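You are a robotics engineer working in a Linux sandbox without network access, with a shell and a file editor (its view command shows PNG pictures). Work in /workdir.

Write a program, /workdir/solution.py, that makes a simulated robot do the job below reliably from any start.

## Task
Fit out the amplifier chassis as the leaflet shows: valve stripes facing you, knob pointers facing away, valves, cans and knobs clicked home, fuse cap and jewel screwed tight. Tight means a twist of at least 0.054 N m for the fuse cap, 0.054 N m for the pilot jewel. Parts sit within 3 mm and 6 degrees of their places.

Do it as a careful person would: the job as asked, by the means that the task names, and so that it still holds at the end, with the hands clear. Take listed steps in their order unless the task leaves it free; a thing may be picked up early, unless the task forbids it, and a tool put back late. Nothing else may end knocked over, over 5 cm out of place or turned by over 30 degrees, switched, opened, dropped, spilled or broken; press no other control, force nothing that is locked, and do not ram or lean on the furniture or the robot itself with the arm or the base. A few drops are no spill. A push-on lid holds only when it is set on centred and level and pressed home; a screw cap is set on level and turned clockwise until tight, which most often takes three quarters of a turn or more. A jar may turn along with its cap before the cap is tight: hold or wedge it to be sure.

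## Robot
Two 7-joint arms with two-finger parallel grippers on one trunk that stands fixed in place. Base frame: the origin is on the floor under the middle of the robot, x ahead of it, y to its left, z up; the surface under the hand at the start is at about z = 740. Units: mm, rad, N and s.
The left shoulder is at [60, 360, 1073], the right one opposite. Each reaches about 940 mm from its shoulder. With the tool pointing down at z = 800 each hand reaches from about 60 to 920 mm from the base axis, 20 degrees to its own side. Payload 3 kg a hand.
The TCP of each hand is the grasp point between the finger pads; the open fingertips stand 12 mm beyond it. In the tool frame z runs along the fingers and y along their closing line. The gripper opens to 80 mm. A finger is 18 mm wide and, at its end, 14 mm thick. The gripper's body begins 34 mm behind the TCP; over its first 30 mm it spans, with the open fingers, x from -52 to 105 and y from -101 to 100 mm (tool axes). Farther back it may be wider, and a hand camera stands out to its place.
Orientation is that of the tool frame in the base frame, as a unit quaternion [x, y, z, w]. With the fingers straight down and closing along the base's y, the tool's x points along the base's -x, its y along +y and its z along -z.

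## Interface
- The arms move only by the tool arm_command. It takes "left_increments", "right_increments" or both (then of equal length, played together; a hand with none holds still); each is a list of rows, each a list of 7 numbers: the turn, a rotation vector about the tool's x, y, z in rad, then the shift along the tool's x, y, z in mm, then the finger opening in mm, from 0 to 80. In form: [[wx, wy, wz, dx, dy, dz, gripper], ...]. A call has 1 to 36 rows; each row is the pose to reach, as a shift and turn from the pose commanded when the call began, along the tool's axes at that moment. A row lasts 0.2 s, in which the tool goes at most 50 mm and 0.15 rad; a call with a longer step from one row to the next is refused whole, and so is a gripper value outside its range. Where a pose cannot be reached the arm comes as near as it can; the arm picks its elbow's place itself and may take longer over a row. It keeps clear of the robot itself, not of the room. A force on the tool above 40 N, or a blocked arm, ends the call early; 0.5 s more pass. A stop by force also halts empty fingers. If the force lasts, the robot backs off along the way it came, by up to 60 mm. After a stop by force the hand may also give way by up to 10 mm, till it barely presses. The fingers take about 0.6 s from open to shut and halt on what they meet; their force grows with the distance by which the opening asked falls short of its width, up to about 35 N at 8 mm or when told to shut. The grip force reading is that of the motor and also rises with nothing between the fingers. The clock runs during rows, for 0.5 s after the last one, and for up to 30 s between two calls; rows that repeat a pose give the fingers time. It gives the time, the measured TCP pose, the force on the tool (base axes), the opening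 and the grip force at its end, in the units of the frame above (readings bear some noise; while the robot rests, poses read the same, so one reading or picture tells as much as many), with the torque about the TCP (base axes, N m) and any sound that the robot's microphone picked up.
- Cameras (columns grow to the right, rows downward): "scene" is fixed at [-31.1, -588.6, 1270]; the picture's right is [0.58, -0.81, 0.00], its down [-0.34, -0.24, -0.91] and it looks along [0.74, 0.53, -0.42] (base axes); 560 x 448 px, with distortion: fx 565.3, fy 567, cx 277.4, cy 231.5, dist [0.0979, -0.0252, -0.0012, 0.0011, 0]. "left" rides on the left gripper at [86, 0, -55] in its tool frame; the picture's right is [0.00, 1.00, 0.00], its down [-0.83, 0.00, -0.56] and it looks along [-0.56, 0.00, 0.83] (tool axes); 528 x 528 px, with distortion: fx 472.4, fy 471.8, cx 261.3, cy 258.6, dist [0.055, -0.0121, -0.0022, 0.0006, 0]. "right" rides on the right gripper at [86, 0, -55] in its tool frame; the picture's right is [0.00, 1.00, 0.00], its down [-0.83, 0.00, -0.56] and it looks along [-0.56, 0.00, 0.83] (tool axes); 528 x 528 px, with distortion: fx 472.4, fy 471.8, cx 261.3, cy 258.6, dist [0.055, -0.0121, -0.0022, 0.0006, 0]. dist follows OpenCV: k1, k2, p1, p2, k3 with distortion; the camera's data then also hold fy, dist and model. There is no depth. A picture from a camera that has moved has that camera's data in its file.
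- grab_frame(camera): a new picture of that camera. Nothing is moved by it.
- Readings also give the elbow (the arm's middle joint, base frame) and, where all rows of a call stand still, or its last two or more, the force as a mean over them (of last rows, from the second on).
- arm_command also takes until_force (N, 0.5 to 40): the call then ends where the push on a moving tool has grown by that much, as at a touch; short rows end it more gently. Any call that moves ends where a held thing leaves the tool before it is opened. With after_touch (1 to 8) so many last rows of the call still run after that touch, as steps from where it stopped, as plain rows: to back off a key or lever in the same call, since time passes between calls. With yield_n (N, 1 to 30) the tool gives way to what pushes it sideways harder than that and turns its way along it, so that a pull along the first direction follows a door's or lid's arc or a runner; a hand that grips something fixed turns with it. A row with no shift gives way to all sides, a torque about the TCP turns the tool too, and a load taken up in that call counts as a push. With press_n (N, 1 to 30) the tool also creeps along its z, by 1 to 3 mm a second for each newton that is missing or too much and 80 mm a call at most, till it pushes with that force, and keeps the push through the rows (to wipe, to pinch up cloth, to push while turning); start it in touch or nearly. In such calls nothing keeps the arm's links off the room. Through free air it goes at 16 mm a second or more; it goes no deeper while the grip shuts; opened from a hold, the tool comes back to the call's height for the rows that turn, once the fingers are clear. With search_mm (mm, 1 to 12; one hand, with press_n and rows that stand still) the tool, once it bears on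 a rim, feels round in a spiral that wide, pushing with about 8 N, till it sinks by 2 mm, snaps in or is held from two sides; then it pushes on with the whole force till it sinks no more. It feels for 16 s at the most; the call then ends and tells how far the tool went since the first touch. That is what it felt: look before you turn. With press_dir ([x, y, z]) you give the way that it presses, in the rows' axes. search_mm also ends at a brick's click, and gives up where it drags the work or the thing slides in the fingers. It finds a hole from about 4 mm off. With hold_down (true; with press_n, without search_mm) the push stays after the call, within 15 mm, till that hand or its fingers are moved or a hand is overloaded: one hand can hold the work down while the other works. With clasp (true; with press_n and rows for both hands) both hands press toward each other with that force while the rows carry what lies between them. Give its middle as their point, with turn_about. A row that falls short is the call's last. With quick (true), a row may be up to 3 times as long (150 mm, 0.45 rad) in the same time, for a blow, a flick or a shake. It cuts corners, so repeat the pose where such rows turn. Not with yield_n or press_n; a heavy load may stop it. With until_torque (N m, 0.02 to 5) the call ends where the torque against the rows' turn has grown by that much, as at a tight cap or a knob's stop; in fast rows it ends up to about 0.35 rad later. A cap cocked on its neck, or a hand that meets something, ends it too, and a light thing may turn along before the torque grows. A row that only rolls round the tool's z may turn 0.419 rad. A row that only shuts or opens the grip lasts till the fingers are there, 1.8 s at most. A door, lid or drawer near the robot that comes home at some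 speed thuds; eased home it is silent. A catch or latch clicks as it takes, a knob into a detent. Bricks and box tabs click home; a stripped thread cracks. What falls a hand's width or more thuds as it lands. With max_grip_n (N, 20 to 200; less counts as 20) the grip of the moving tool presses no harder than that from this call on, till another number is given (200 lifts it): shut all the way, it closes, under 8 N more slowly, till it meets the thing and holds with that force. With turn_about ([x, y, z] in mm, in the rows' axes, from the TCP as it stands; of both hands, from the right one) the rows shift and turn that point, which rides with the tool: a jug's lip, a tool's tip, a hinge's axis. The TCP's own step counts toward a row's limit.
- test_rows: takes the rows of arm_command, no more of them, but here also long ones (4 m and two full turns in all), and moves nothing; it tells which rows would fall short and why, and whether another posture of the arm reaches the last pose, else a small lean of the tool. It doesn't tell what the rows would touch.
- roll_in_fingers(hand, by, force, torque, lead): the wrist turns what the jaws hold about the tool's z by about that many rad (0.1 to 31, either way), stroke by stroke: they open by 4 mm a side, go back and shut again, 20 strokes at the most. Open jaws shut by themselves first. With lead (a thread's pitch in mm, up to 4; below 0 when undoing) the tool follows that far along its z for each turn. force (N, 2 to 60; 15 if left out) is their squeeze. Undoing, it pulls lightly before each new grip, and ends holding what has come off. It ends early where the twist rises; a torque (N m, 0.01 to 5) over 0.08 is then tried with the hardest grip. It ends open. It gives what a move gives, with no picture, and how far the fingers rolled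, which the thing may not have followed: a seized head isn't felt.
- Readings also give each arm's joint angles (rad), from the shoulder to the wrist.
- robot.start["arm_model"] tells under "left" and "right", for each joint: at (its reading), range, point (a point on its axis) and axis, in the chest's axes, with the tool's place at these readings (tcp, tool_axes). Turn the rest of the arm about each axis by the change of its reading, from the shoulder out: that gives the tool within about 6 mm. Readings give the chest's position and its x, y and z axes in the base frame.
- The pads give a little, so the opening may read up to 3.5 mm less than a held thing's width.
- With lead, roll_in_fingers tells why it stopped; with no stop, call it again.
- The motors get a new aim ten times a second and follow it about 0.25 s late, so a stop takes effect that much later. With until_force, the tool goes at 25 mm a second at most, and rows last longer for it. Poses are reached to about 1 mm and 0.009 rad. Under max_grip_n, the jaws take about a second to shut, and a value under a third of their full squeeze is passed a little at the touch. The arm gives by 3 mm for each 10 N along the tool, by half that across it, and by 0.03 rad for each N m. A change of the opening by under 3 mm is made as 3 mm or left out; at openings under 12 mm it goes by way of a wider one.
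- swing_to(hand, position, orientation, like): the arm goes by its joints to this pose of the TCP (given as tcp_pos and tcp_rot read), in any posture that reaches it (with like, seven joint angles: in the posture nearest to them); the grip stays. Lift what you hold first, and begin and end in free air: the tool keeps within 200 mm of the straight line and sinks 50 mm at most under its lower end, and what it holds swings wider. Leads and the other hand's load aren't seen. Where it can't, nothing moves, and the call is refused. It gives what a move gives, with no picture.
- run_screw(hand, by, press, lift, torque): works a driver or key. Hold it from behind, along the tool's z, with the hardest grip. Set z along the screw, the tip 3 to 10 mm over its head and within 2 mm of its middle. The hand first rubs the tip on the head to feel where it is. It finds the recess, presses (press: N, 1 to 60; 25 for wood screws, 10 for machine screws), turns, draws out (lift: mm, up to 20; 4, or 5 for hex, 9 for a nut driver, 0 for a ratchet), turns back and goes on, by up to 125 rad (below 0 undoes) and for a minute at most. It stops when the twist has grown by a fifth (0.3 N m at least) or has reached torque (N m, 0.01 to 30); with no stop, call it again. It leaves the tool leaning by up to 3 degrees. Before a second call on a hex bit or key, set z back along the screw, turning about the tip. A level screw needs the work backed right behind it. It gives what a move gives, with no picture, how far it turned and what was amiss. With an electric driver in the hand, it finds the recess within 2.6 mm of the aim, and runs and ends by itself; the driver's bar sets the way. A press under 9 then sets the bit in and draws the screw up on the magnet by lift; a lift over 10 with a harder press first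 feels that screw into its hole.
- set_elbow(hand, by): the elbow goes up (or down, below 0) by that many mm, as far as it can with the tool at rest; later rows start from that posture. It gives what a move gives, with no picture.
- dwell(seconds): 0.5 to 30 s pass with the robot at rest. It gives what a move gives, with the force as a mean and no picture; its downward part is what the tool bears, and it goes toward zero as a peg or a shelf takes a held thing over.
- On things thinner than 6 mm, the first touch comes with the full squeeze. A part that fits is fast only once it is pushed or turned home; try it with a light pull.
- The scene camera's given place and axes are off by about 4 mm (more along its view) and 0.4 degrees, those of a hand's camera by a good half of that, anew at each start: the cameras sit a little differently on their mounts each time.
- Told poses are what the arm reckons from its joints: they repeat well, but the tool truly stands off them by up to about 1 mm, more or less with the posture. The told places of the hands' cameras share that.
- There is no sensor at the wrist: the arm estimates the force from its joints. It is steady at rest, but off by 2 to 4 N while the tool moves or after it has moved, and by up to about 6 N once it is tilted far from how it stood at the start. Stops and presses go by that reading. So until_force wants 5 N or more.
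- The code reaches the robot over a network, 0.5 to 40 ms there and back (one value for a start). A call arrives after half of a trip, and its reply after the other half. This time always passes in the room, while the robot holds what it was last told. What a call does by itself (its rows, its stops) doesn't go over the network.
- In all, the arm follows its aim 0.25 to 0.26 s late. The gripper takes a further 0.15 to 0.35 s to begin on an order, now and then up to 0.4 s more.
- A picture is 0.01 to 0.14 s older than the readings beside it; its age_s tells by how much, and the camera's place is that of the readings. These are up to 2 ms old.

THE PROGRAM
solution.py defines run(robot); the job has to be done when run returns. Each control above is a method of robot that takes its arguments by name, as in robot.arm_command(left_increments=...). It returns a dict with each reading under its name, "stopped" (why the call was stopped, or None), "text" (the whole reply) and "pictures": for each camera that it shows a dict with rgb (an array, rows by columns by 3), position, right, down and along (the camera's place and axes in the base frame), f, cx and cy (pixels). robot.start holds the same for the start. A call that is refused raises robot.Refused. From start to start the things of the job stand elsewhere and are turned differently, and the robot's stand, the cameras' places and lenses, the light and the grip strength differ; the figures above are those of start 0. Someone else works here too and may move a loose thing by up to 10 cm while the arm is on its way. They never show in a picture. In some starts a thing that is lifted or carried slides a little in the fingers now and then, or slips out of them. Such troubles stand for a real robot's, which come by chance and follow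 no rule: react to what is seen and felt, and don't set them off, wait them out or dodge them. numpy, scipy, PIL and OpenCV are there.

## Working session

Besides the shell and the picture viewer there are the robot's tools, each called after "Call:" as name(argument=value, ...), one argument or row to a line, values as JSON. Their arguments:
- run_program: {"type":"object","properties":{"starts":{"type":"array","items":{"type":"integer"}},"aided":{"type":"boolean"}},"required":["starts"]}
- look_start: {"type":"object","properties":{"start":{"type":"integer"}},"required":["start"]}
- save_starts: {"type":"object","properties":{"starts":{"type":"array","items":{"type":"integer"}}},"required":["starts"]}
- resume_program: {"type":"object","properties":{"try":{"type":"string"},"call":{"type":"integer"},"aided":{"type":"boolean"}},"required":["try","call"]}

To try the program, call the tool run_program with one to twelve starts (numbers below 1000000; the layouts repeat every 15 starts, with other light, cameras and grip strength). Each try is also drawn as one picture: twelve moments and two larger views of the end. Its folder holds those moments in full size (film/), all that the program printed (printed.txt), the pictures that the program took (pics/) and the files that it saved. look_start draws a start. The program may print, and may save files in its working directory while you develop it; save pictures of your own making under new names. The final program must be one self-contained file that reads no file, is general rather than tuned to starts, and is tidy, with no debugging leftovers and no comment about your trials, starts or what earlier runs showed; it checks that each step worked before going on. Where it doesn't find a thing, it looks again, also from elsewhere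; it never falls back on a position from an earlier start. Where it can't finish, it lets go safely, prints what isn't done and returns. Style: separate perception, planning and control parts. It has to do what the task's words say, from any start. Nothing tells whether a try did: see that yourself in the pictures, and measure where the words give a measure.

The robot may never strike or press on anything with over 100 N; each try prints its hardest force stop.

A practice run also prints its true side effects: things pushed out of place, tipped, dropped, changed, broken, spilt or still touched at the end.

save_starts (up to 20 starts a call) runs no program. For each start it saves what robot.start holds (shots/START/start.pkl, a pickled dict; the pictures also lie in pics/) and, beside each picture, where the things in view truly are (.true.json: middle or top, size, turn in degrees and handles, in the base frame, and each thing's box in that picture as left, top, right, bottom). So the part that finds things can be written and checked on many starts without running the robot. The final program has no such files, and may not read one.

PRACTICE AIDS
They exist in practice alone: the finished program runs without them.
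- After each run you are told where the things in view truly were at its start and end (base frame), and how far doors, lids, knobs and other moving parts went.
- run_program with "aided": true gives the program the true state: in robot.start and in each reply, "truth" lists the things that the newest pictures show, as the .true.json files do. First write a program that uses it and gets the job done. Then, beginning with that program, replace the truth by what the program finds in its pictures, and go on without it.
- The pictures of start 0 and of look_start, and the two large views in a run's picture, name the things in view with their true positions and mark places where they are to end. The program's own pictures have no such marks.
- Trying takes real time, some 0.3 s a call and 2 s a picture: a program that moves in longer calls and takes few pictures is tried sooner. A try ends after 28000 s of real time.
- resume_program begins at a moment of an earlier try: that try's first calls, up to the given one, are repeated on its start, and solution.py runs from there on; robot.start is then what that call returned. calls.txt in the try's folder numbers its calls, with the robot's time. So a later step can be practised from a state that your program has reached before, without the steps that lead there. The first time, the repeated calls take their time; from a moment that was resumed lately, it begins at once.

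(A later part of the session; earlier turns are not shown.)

View /workdir/tmp/a.png

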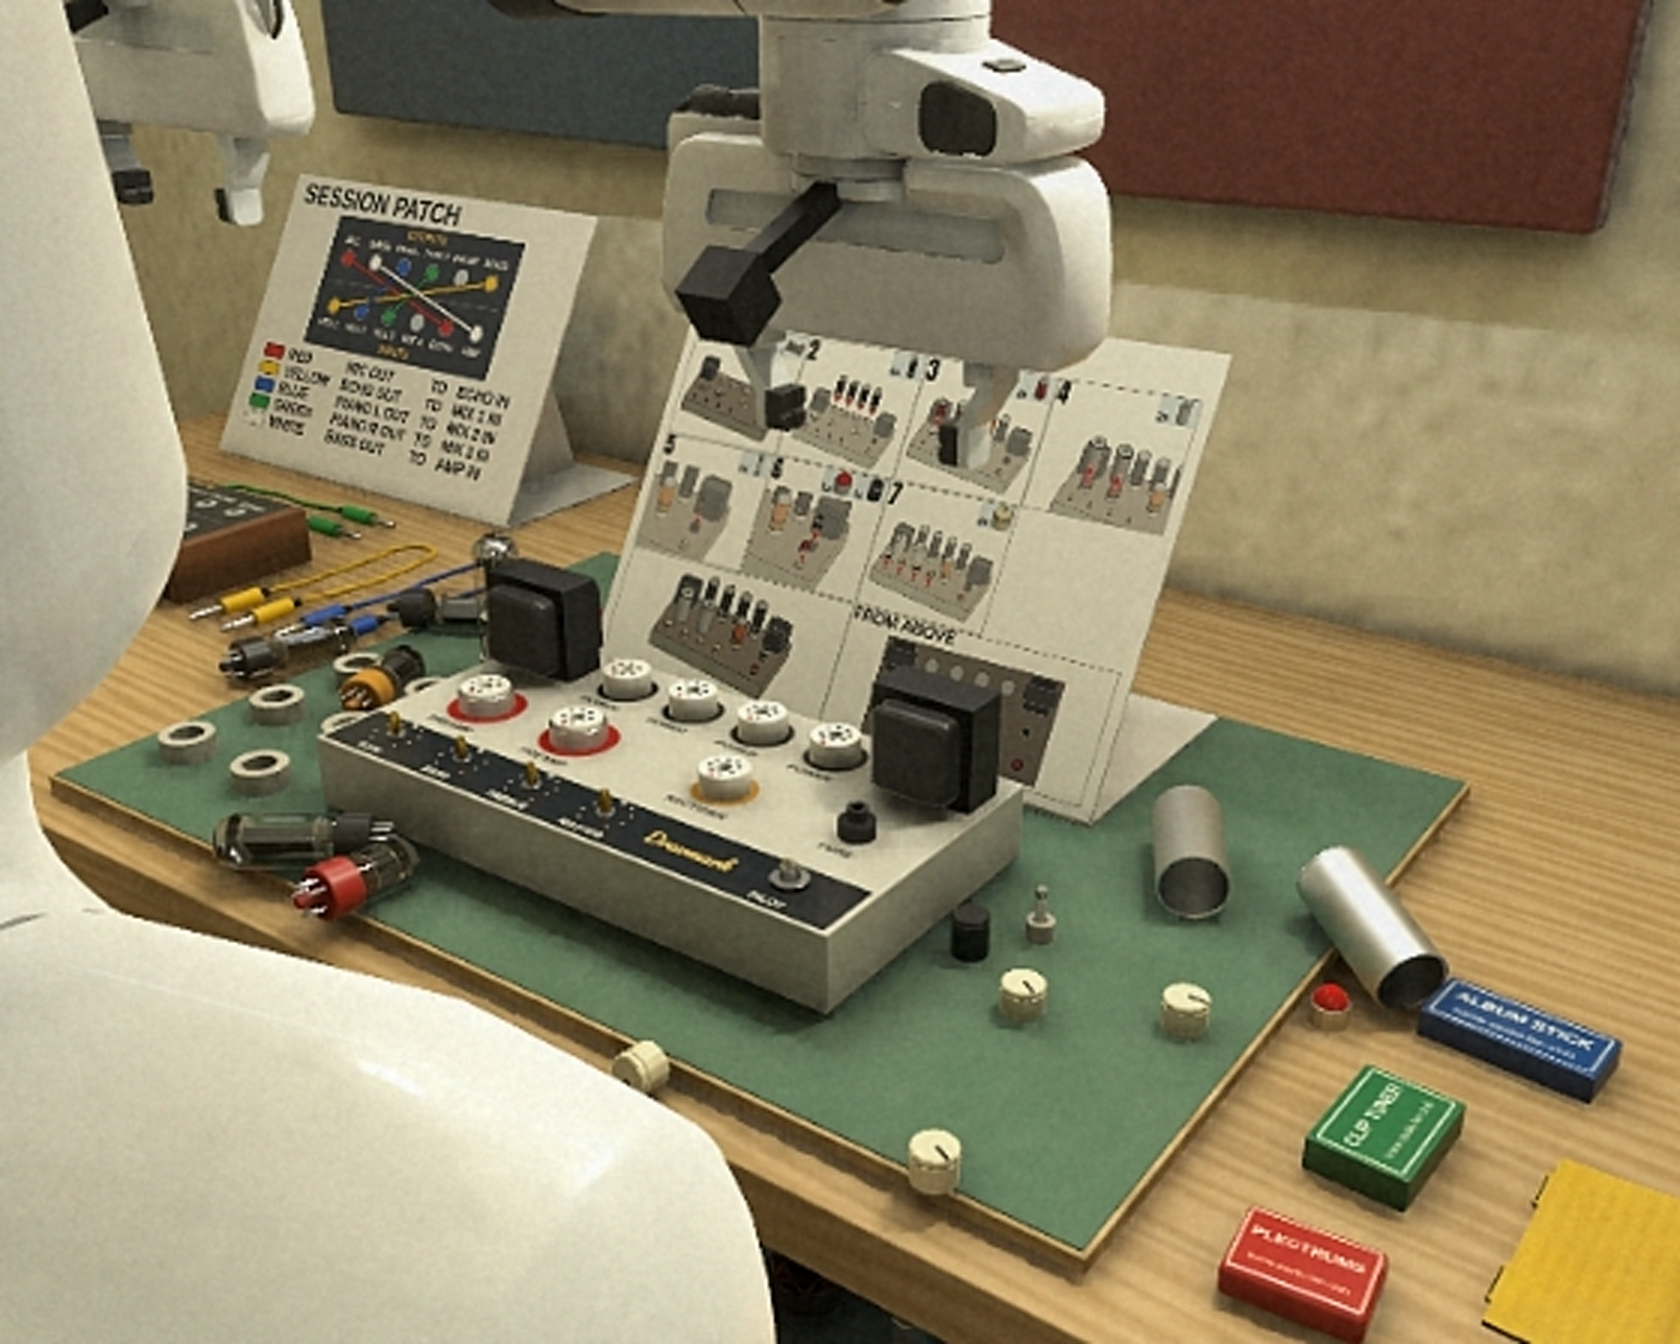

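View /workdir/tmp/sc0.png

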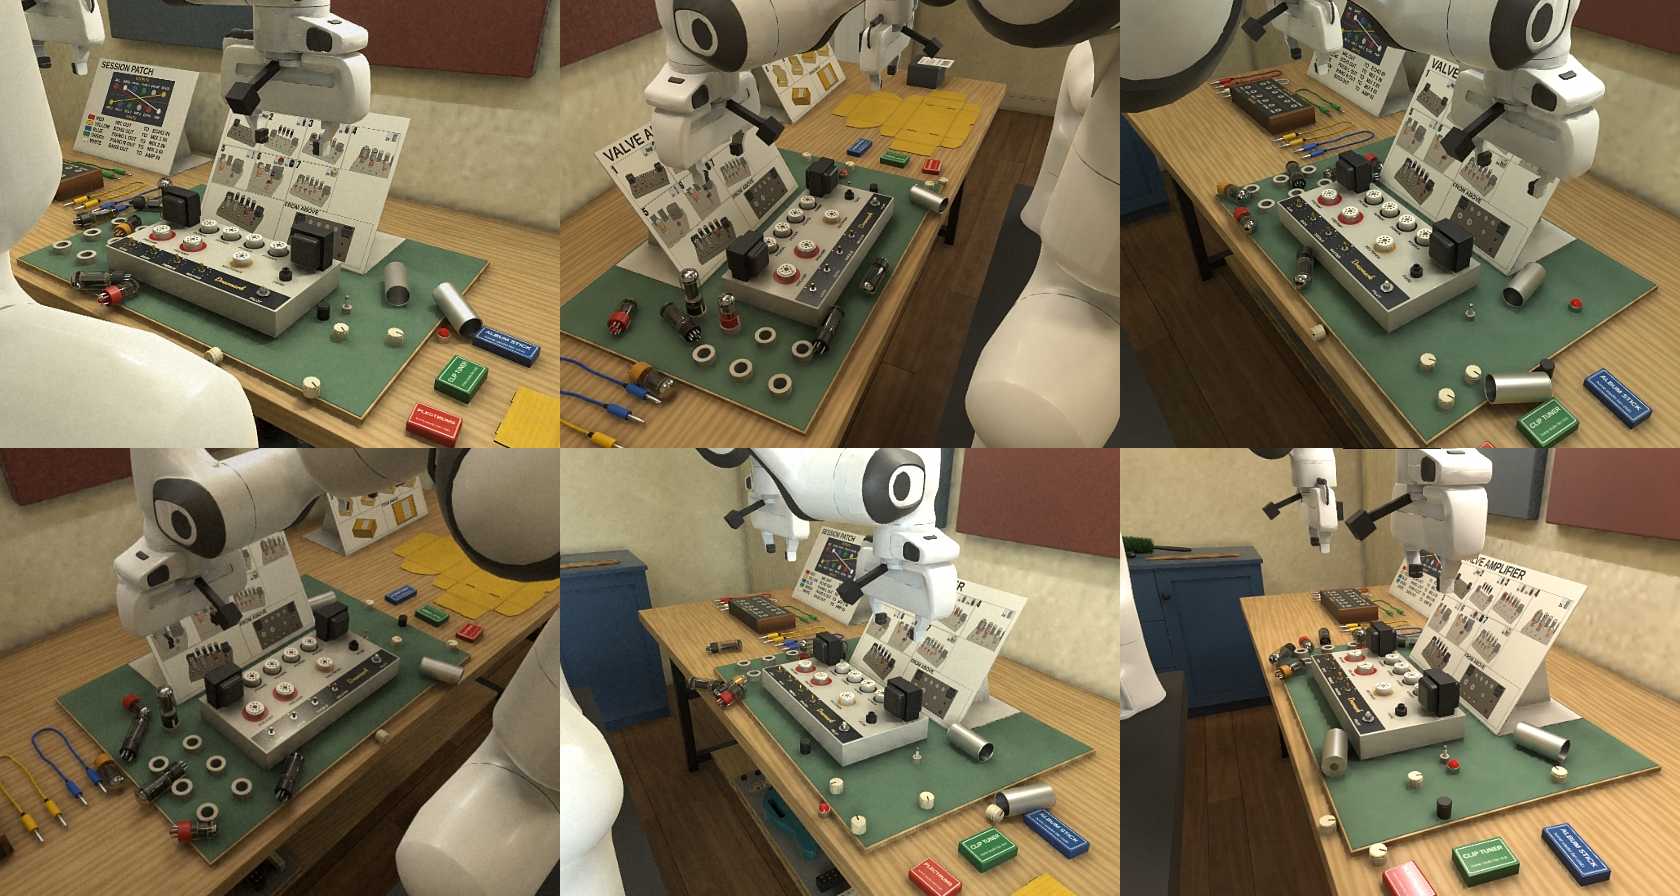

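View /workdir/tmp/sc1.png

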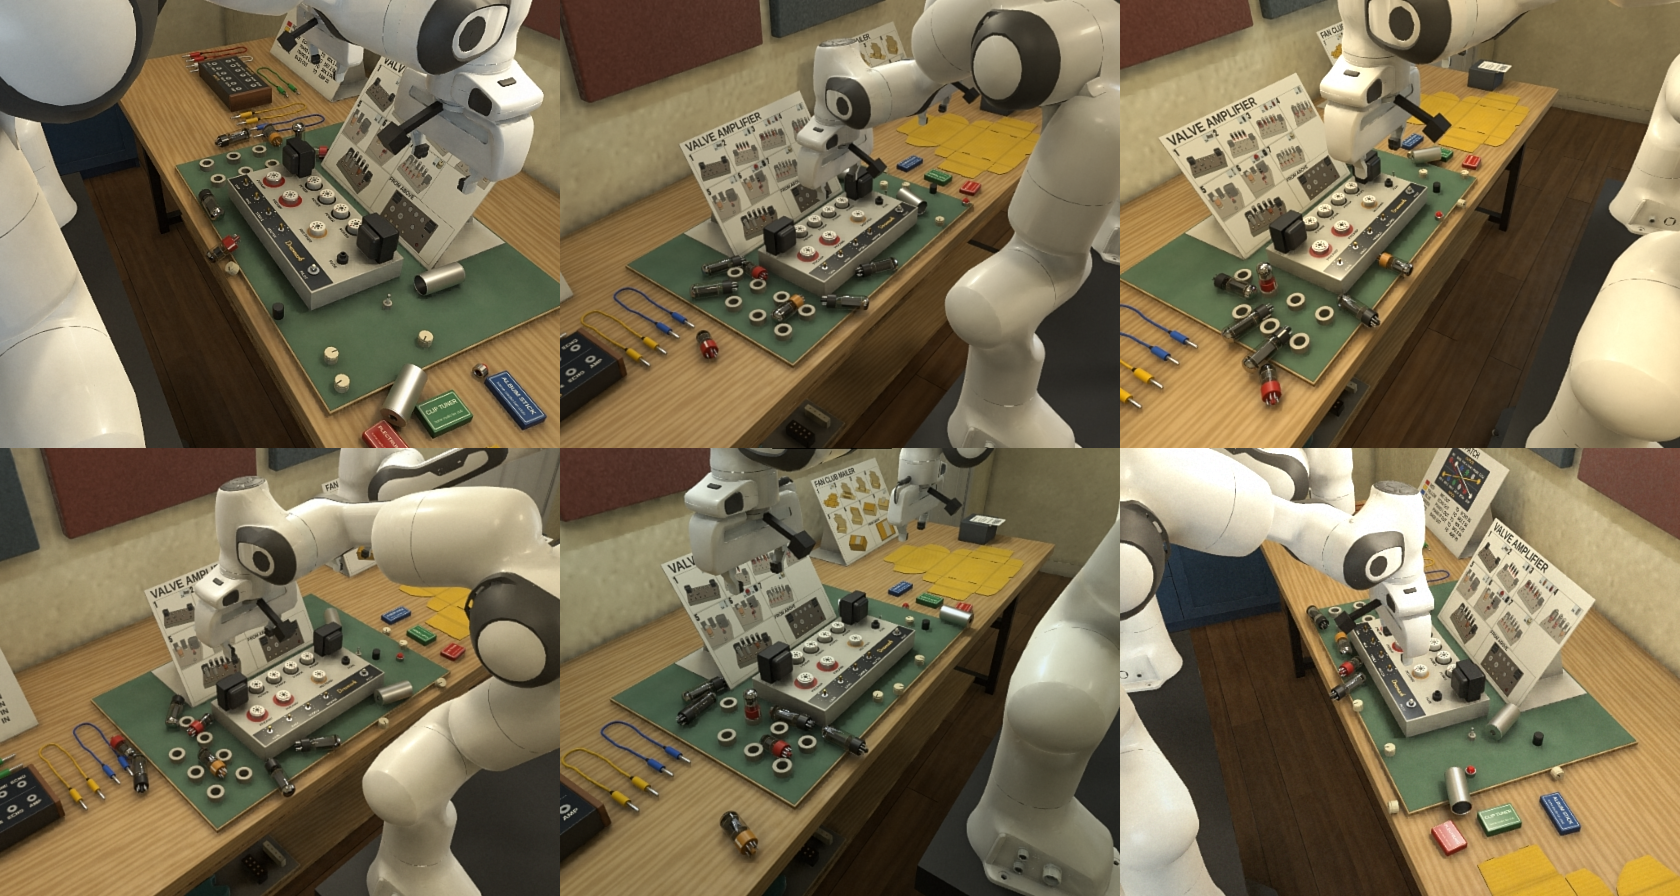

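```bash
cd /workdir; mkdir -p dev; cat > dev/base0.py <<'EOF'
import numpy as np, cv2, time, pickle
from scipy.spatial.transform import Rotation as Rot
def unit(v):
    v=np.asarray(v,float); return v/np.linalg.norm(v)
CAM_P=np.array([86.,0,-55]); 
_a=np.arctan2(0.5612,0.8277)
CAM_R=np.array([[0,1,0],[-np.cos(_a),0,-np.sin(_a)],[-np.sin(_a),0,np.cos(_a)]]).T
class Bot:
    def __init__(s,robot):
        s.r=robot; s.last=robot.start; s.grip={'left':80,'right':80}
    def pose(s,h):
        return np.array(s.last[h+'_tcp_pos'],float),Rot.from_quat(s.last[h+'_tcp_rot']).as_matrix()
    def move(s,h,p,R,grip=None,v=40,w=0.13,**kw):
        p0,R0=s.pose(h)
        if grip is not None: s.grip[h]=grip
        d=R0.T@(np.asarray(p,float)-p0); rv=Rot.from_matrix(R0.T@R).as_rotvec()
        n=int(max(1,np.ceil(np.linalg.norm(d)/v),np.ceil(np.linalg.norm(rv)/w)))
        rows=[list(rv*k/n)+list(d*k/n)+[s.grip[h]] for k in range(1,n+1)]
        s.last=s.r.arm_command(**{h+'_increments':rows},**kw)
        return s.last
    def look(s,h,cam,target,up):
        z=unit(np.asarray(target,float)-cam); x=unit(np.cross(z,up)); y=np.cross(z,x)
        R=np.c_[x,y,z]@CAM_R.T
        s.move(h,np.asarray(cam)-R@CAM_P,R)
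        t=time.time()
        r=s.r.grab_frame(camera=h)
        print('grab',time.time()-t, s.pose(h)[0]-(np.asarray(cam)-R@CAM_P))
        return r
EOF
cat dev/base0.py > solution.py; cat >> solution.py <<'EOF'
def run(robot):
    b=Bot(robot)
    print(robot.start.get('truth'))
    print([a for a in dir(robot) if not a.startswith('_')])
    t=time.time()
    p,R=b.pose('right')
    r=b.move('right',p+[0,0,10],R)
    print(time.time()-t, r.keys(), r['text'], r['pictures'].keys())
    b.move('left',[450,420,1150],R)
    dn=np.array([0,0,-1.])
    r=b.look('right',np.array([560.,25,1120]),[830,25,930],dn)
    print(r['text'], r['pictures'].keys())
    for y in (110,-60):
        for z,x in ((1000,860),(880,810)):
            b.look('right',np.array([x-190.,y,z+130]),[x,y,z+20],dn)
    b.look('right',np.array([600.,25,1150]),[648,25,800],[-1,0,0])
    b.look('right',np.array([620.,-60,1000]),[660,-60,800],[-1,0,0])
    b.look('right',np.array([560.,100,980]),[620,100,800],[-1,0,0])
    b.look('right',np.array([560.,-120,960]),[620,-120,800],[-1,0,0])
    b.look('right',np.array([590.,-230,930]),[660,-230,760],[-1,0,0])
    b.look('right',np.array([690.,-330,950]),[760,-330,760],[-1,0,0])
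    b.move('right',[450,-300,1100],R)
    b.look('left',np.array([430.,150,950]),[495,150,760],[-1,0,0])
    b.look('left',np.array([610.,380,980]),[690,380,760],[-1,0,0])
    b.look('left',np.array([640.,290,950]),[764,280,800],[-1,0,0])
EOF
```

```text
(no output)
```

Call:
run_program(
  starts=[0],
  aided=true,
)

```text
start 0: the program ran to its end; ended at 29 s after 31 calls; force stops 0; side effects: none; picture: runs/002_start0/film.png
truly, at the start (base frame, mm): amplifier chassis middle [648.0, 25.0, 811.0], turned -90.0 degrees; mains fuse middle [681.0, -220.0, 768.0], turned -90.0 degrees; power valve middle [694.0, 439.0, 756.0], turned 82.0 degrees; power valve middle [802.0, 375.0, 768.0], turned 30.0 degrees; power valve middle [499.0, 173.0, 768.0], turned -144.0 degrees; power valve middle [764.0, 280.0, 807.0], turned -96.0 degrees; preamp valve middle [487.0, 116.0, 768.0], turned 78.0 degrees; preamp valve middle [837.0, 275.0, 767.0], turned -66.0 degrees; rectifier valve middle [673.0, 310.0, 769.0], turned -58.0 degrees; screening can middle [786.0, -259.0, 772.0], turned 56.0 degrees; screening can middle [772.0, -370.0, 769.0], turned -90.0 degrees; pointer knob middle [482.0, -277.0, 761.0], turned 154.0 degrees; pointer knob middle [616.0, -246.0, 761.0], turned 145.0 degrees; pointer knob middle [465.0, -117.0, 751.0], turned 86.0 degrees; pointer knob middle [653.0, -319.0, 761.0], turned 179.0 degrees; fuse cap middle [646.0, -196.0, 764.0], turned 97.0 degrees
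truly, at the end (base frame, mm): amplifier chassis middle [648.0, 25.0, 811.0], turned -90.0 degrees; mains fuse middle [681.0, -220.0, 768.0], turned -90.0 degrees; power valve middle [694.0, 439.0, 756.0], turned 82.0 degrees; power valve middle [802.0, 375.0, 768.0], turned 30.0 degrees; power valve middle [499.0, 173.0, 768.0], turned -144.0 degrees; power valve middle [764.0, 280.0, 807.0], turned -96.0 degrees; preamp valve middle [487.0, 116.0, 768.0], turned 78.0 degrees; preamp valve middle [837.0, 275.0, 767.0], turned -66.0 degrees; rectifier valve middle [673.0, 310.0, 769.0], turned -58.0 degrees; screening can middle [786.0, -259.0, 772.0], turned 56.0 degrees; screening can middle [772.0, -370.0, 769.0], turned -90.0 degrees; pointer knob middle [482.0, -277.0, 761.0], turned 154.0 degrees; pointer knob middle [616.0, -246.0, 761.0], turned 145.0 degrees; pointer knob middle [465.0, -117.0, 751.0], turned 86.0 degrees; pointer knob middle [653.0, -319.0, 761.0], turned 179.0 degrees; fuse cap middle [646.0, -196.0, 764.0], turned 97.0 degrees
0, 751.0], 'size': [23.0, 23.0, 18.0], 'yaw': 86.0, 'tilt': 86, 'foot_top_z': [739.0, 763.0]}, {'name': 'pointer knob', 'centre': [653.0, -319.0, 761.0], 'size': [23.0, 23.0, 18.0], 'yaw': 179.0, 'tilt': 0, 'foot_top_z': [752.0, 770.0]}, {'name': 'fuse cap', 'centre': [646.0, -196.0, 764.0], 'size': [21.0, 21.0, 25.0], 'yaw': 97.0, 'tilt': 0, 'foot_top_z': [752.0, 777.0]}]
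['Refused', 'start']
1.2631995677947998 dict_keys(['stopped', 'text', 'clock', 'left_tcp_pos', 'left_tcp_rot', 'left_force', 'left_wrist_torque', 'left_opening', 'left_finger_force', 'left_joint angles', 'left_elbow', 'right_tcp_pos', 'right_tcp_rot', 'right_force', 'right_wrist_torque', 'right_opening', 'right_finger_force', 'right_joint angles', 'right_elbow', "right joints allow a turn about the tool's z of", 'chest position', 'chest axes', 'truth', 'pictures']) clock: 1.2
left_tcp_pos: [552.5, 269.2, 1122.2]
left_tcp_rot: [0.0, 1.0, 0.0, 0.0]
left_force: [0.1, 0.2, 0.1]
left_wrist_torque: [-0.01, 0.01, 0.02]
left_opening: 80.2
left_finger_force: 0.2
left_joint angles: [0.082, -0.176, 0.094, 2.136, 0.017, 1.182, 0.169]
left_elbow: [85.1, 350.0, 1399.0]
right_tcp_pos: [544.7, -195.6, 1084.2]
right_tcp_rot: [0.0, 1.0, 0.0, 0.0]
right_force: [-0.3, -0.3, -1.4]
right_wrist_torque: [0.1, 0.13, -0.04]
right_opening: 80.2
right_finger_force: 0.0
right_joint angles: [0.229, -0.117, 0.096, 2.169, 0.012, 1.087, 0.316]
right_elbow: [102.2, -342.1, 1395.8]
right joints allow a turn about the tool's z of: [1.745, -4.014]
chest position: [0.0, -0.1, 1073.0]
chest axes: [[1.0, 0.0, 0.0], [0.0, 1.0, 0.0], [0.0, 0.0, 1.0]] dict_keys([])
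grab 1.4622209072113037 [-0.69943773  0.2         0.40243657]
taken dict_keys(['right'])
grab 1.6145248413085938 [-5.2636951  -3.          0.39964117]
grab 1.1144583225250244 [-0.1636951  -1.8        -0.70035883]
grab 1.087190866470337 [1.0363049  2.         0.19964117]
grab 1.066817283630371 [ 0.4363049  -0.5         0.89964117]
grab 1.6839406490325928 [ 5.71563435 -7.4        -6.86226434]
grab 1.186265230178833 [-0.12542383  0.1         0.95739274]
grab 1.250856637954712 [ 0.19584704 -0.5        -0.07647338]
grab 1.68873929977417 [-0.17878662  0.7        -1.24194462]
grab 1.180366039276123 [-0.58758048  0.          0.97095414]
grab 1.26991605758667 [ 0.54815612  0.2        -0.03463406]
grab 1.280674695968628 [-0.30221467 -0.6        -0.013498  ]
grab 1.280508279800415 [ 0.36129078  1.         -1.63887472]
grab 1.6835861206054688 [-0.07704685  0.2061798  -0.10730302]
```

```bash
cd /workdir; ls -R runs | head -80; head -c 1500 runs/002_start0/printed.txt; cat runs/002_start0/calls.txt | cut -c1-200 | head; cat > dev/mont.py <<'EOF'
import sys,cv2,numpy as np
# usage: mont.py out cols scale rot files...
out,cols,sc,rot=sys.argv[1],int(sys.argv[2]),float(sys.argv[3]),int(sys.argv[4])
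ims=[]
for f in sys.argv[5:]:
    im=cv2.imread(f)
    if rot: im=cv2.rotate(im,cv2.ROTATE_180)
    im=cv2.resize(im,None,fx=sc,fy=sc,interpolation=cv2.INTER_CUBIC if sc>1 else cv2.INTER_AREA)
    cv2.putText(im,f.split('/')[-1][:-4],(4,14),0,0.5,(0,255,255),1)
    ims.append(im)
H=max(i.shape[0] for i in ims);W=max(i.shape[1] for i in ims)
ims=[cv2.copyMakeBorder(i,0,H-i.shape[0],0,W-i.shape[1],0) for i in ims]
while len(ims)%cols: ims.append(np.zeros_like(ims[0]))
cv2.imwrite(out,np.vstack([np.hstack(ims[i:i+cols]) for i in range(0,len(ims),cols)]))
EOF
```

```text
runs:
002_start0

runs/002_start0:
calls.txt
film
film.png
pics
printed.txt
solution.py

runs/002_start0/film:
00_0s.png
01_6s.png
02_6s.png
03_13s.png
04_13s.png
05_18s.png
06_18s.png
07_23s.png
08_23s.png
09_29s.png
10_29s.png
11_29s.png

runs/002_start0/pics:
000_left.json
000_left.png
000_right.json
000_right.png
000_scene.json
000_scene.png
004_right.json
004_right.png
007_right.json
007_right.png
009_right.json
009_right.png
011_right.json
011_right.png
013_right.json
013_right.png
016_right.json
016_right.png
018_right.json
018_right.png
020_right.json
020_right.png
023_right.json
023_right.png
025_right.json
025_right.png
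027_right.json
027_right.png
031_left.json
031_left.png
033_left.json
033_left.png
036_left.json
036_left.png
[{'name': 'amplifier chassis', 'centre': [648.0, 25.0, 811.0], 'size': [390.0, 200.0, 118.0], 'yaw': -90.0, 'tilt': 0, 'foot_top_z': [752.0, 870.0]}, {'name': 'mains fuse', 'centre': [681.0, -220.0, 768.0], 'size': [6.0, 6.0, 32.0], 'yaw': -90.0, 'tilt': 0, 'foot_top_z': [752.0, 784.0]}, {'name': 'power valve', 'centre': [694.0, 439.0, 756.0], 'size': [33.0, 33.0, 106.0], 'yaw': 82.0, 'tilt': 91, 'foot_top_z': [733.0, 779.0]}, {'name': 'power valve', 'centre': [802.0, 375.0, 768.0], 'size': [33.0, 33.0, 106.0], 'yaw': 30.0, 'tilt': 90, 'foot_top_z': [745.0, 791.0]}, {'name': 'power valve', 'centre': [499.0, 173.0, 768.0], 'size': [33.0, 33.0, 106.0], 'yaw': -144.0, 'tilt': 90, 'foot_top_z': [745.0, 791.0]}, {'name': 'power valve', 'centre': [764.0, 280.0, 807.0], 'size': [33.0, 33.0, 106.0], 'yaw': -96.0, 'tilt': 0, 'foot_top_z': [754.0, 860.0]}, {'name': 'preamp valve', 'centre': [487.0, 116.0, 768.0], 'size': [32.0, 32.0, 78.0], 'yaw': 78.0, 'tilt': 94, 'foot_top_z': [744.0, 791.0]}, {'name': 'preamp valve', 'centre': [837.0, 275.0, 767.0], 'size': [32.0, 32.0, 78.0], 'yaw': -66.0, 'tilt': 92, 'foot_top_z': [747.0, 788.0]}, {'name': 'rectifier valve', 'centre': [673.0, 310.0, 769.0], 'size': [33.0, 33.0, 90.0], 'yaw': -58.0, 'tilt': 92, 'foot_top_z': [749.0, 790.0]}, {'name': 'screening can', 'centre': [786.0, -259.0, 772.0], 'size': [40.0, 40.0, 85.0], 'yaw': 56.0, 'tilt': 90, 'foot_top_z': [752.0, 792.0]}, {'name': 'screening can', 'centre': [772.0, -370.0, 769.0], 'size'1 1.2 s arm_command
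2 2.7 s arm_command
3 4.6 s arm_command
4 4.6 s grab_frame
5 6.2 s arm_command
6 6.2 s grab_frame
7 7.8 s arm_command
8 7.8 s grab_frame
9 9.5 s arm_command
10 9.5 s grab_frame
```

```bash
cd /workdir; P=runs/002_start0/pics; python3 dev/mont.py tmp/a.png 2 1.7 1 $P/007_right.png $P/011_right.png $P/009_right.png $P/013_right.png;  python3 dev/mont.py tmp/b.png 3 1.2 1 $P/016_right.png $P/018_right.png $P/020_right.png $P/023_right.png $P/025_right.png $P/027_right.png; python3 dev/mont.py tmp/c.png 2 1.5 1 $P/004_right.png $P/03*_left.png
```

```text
(no output)
```

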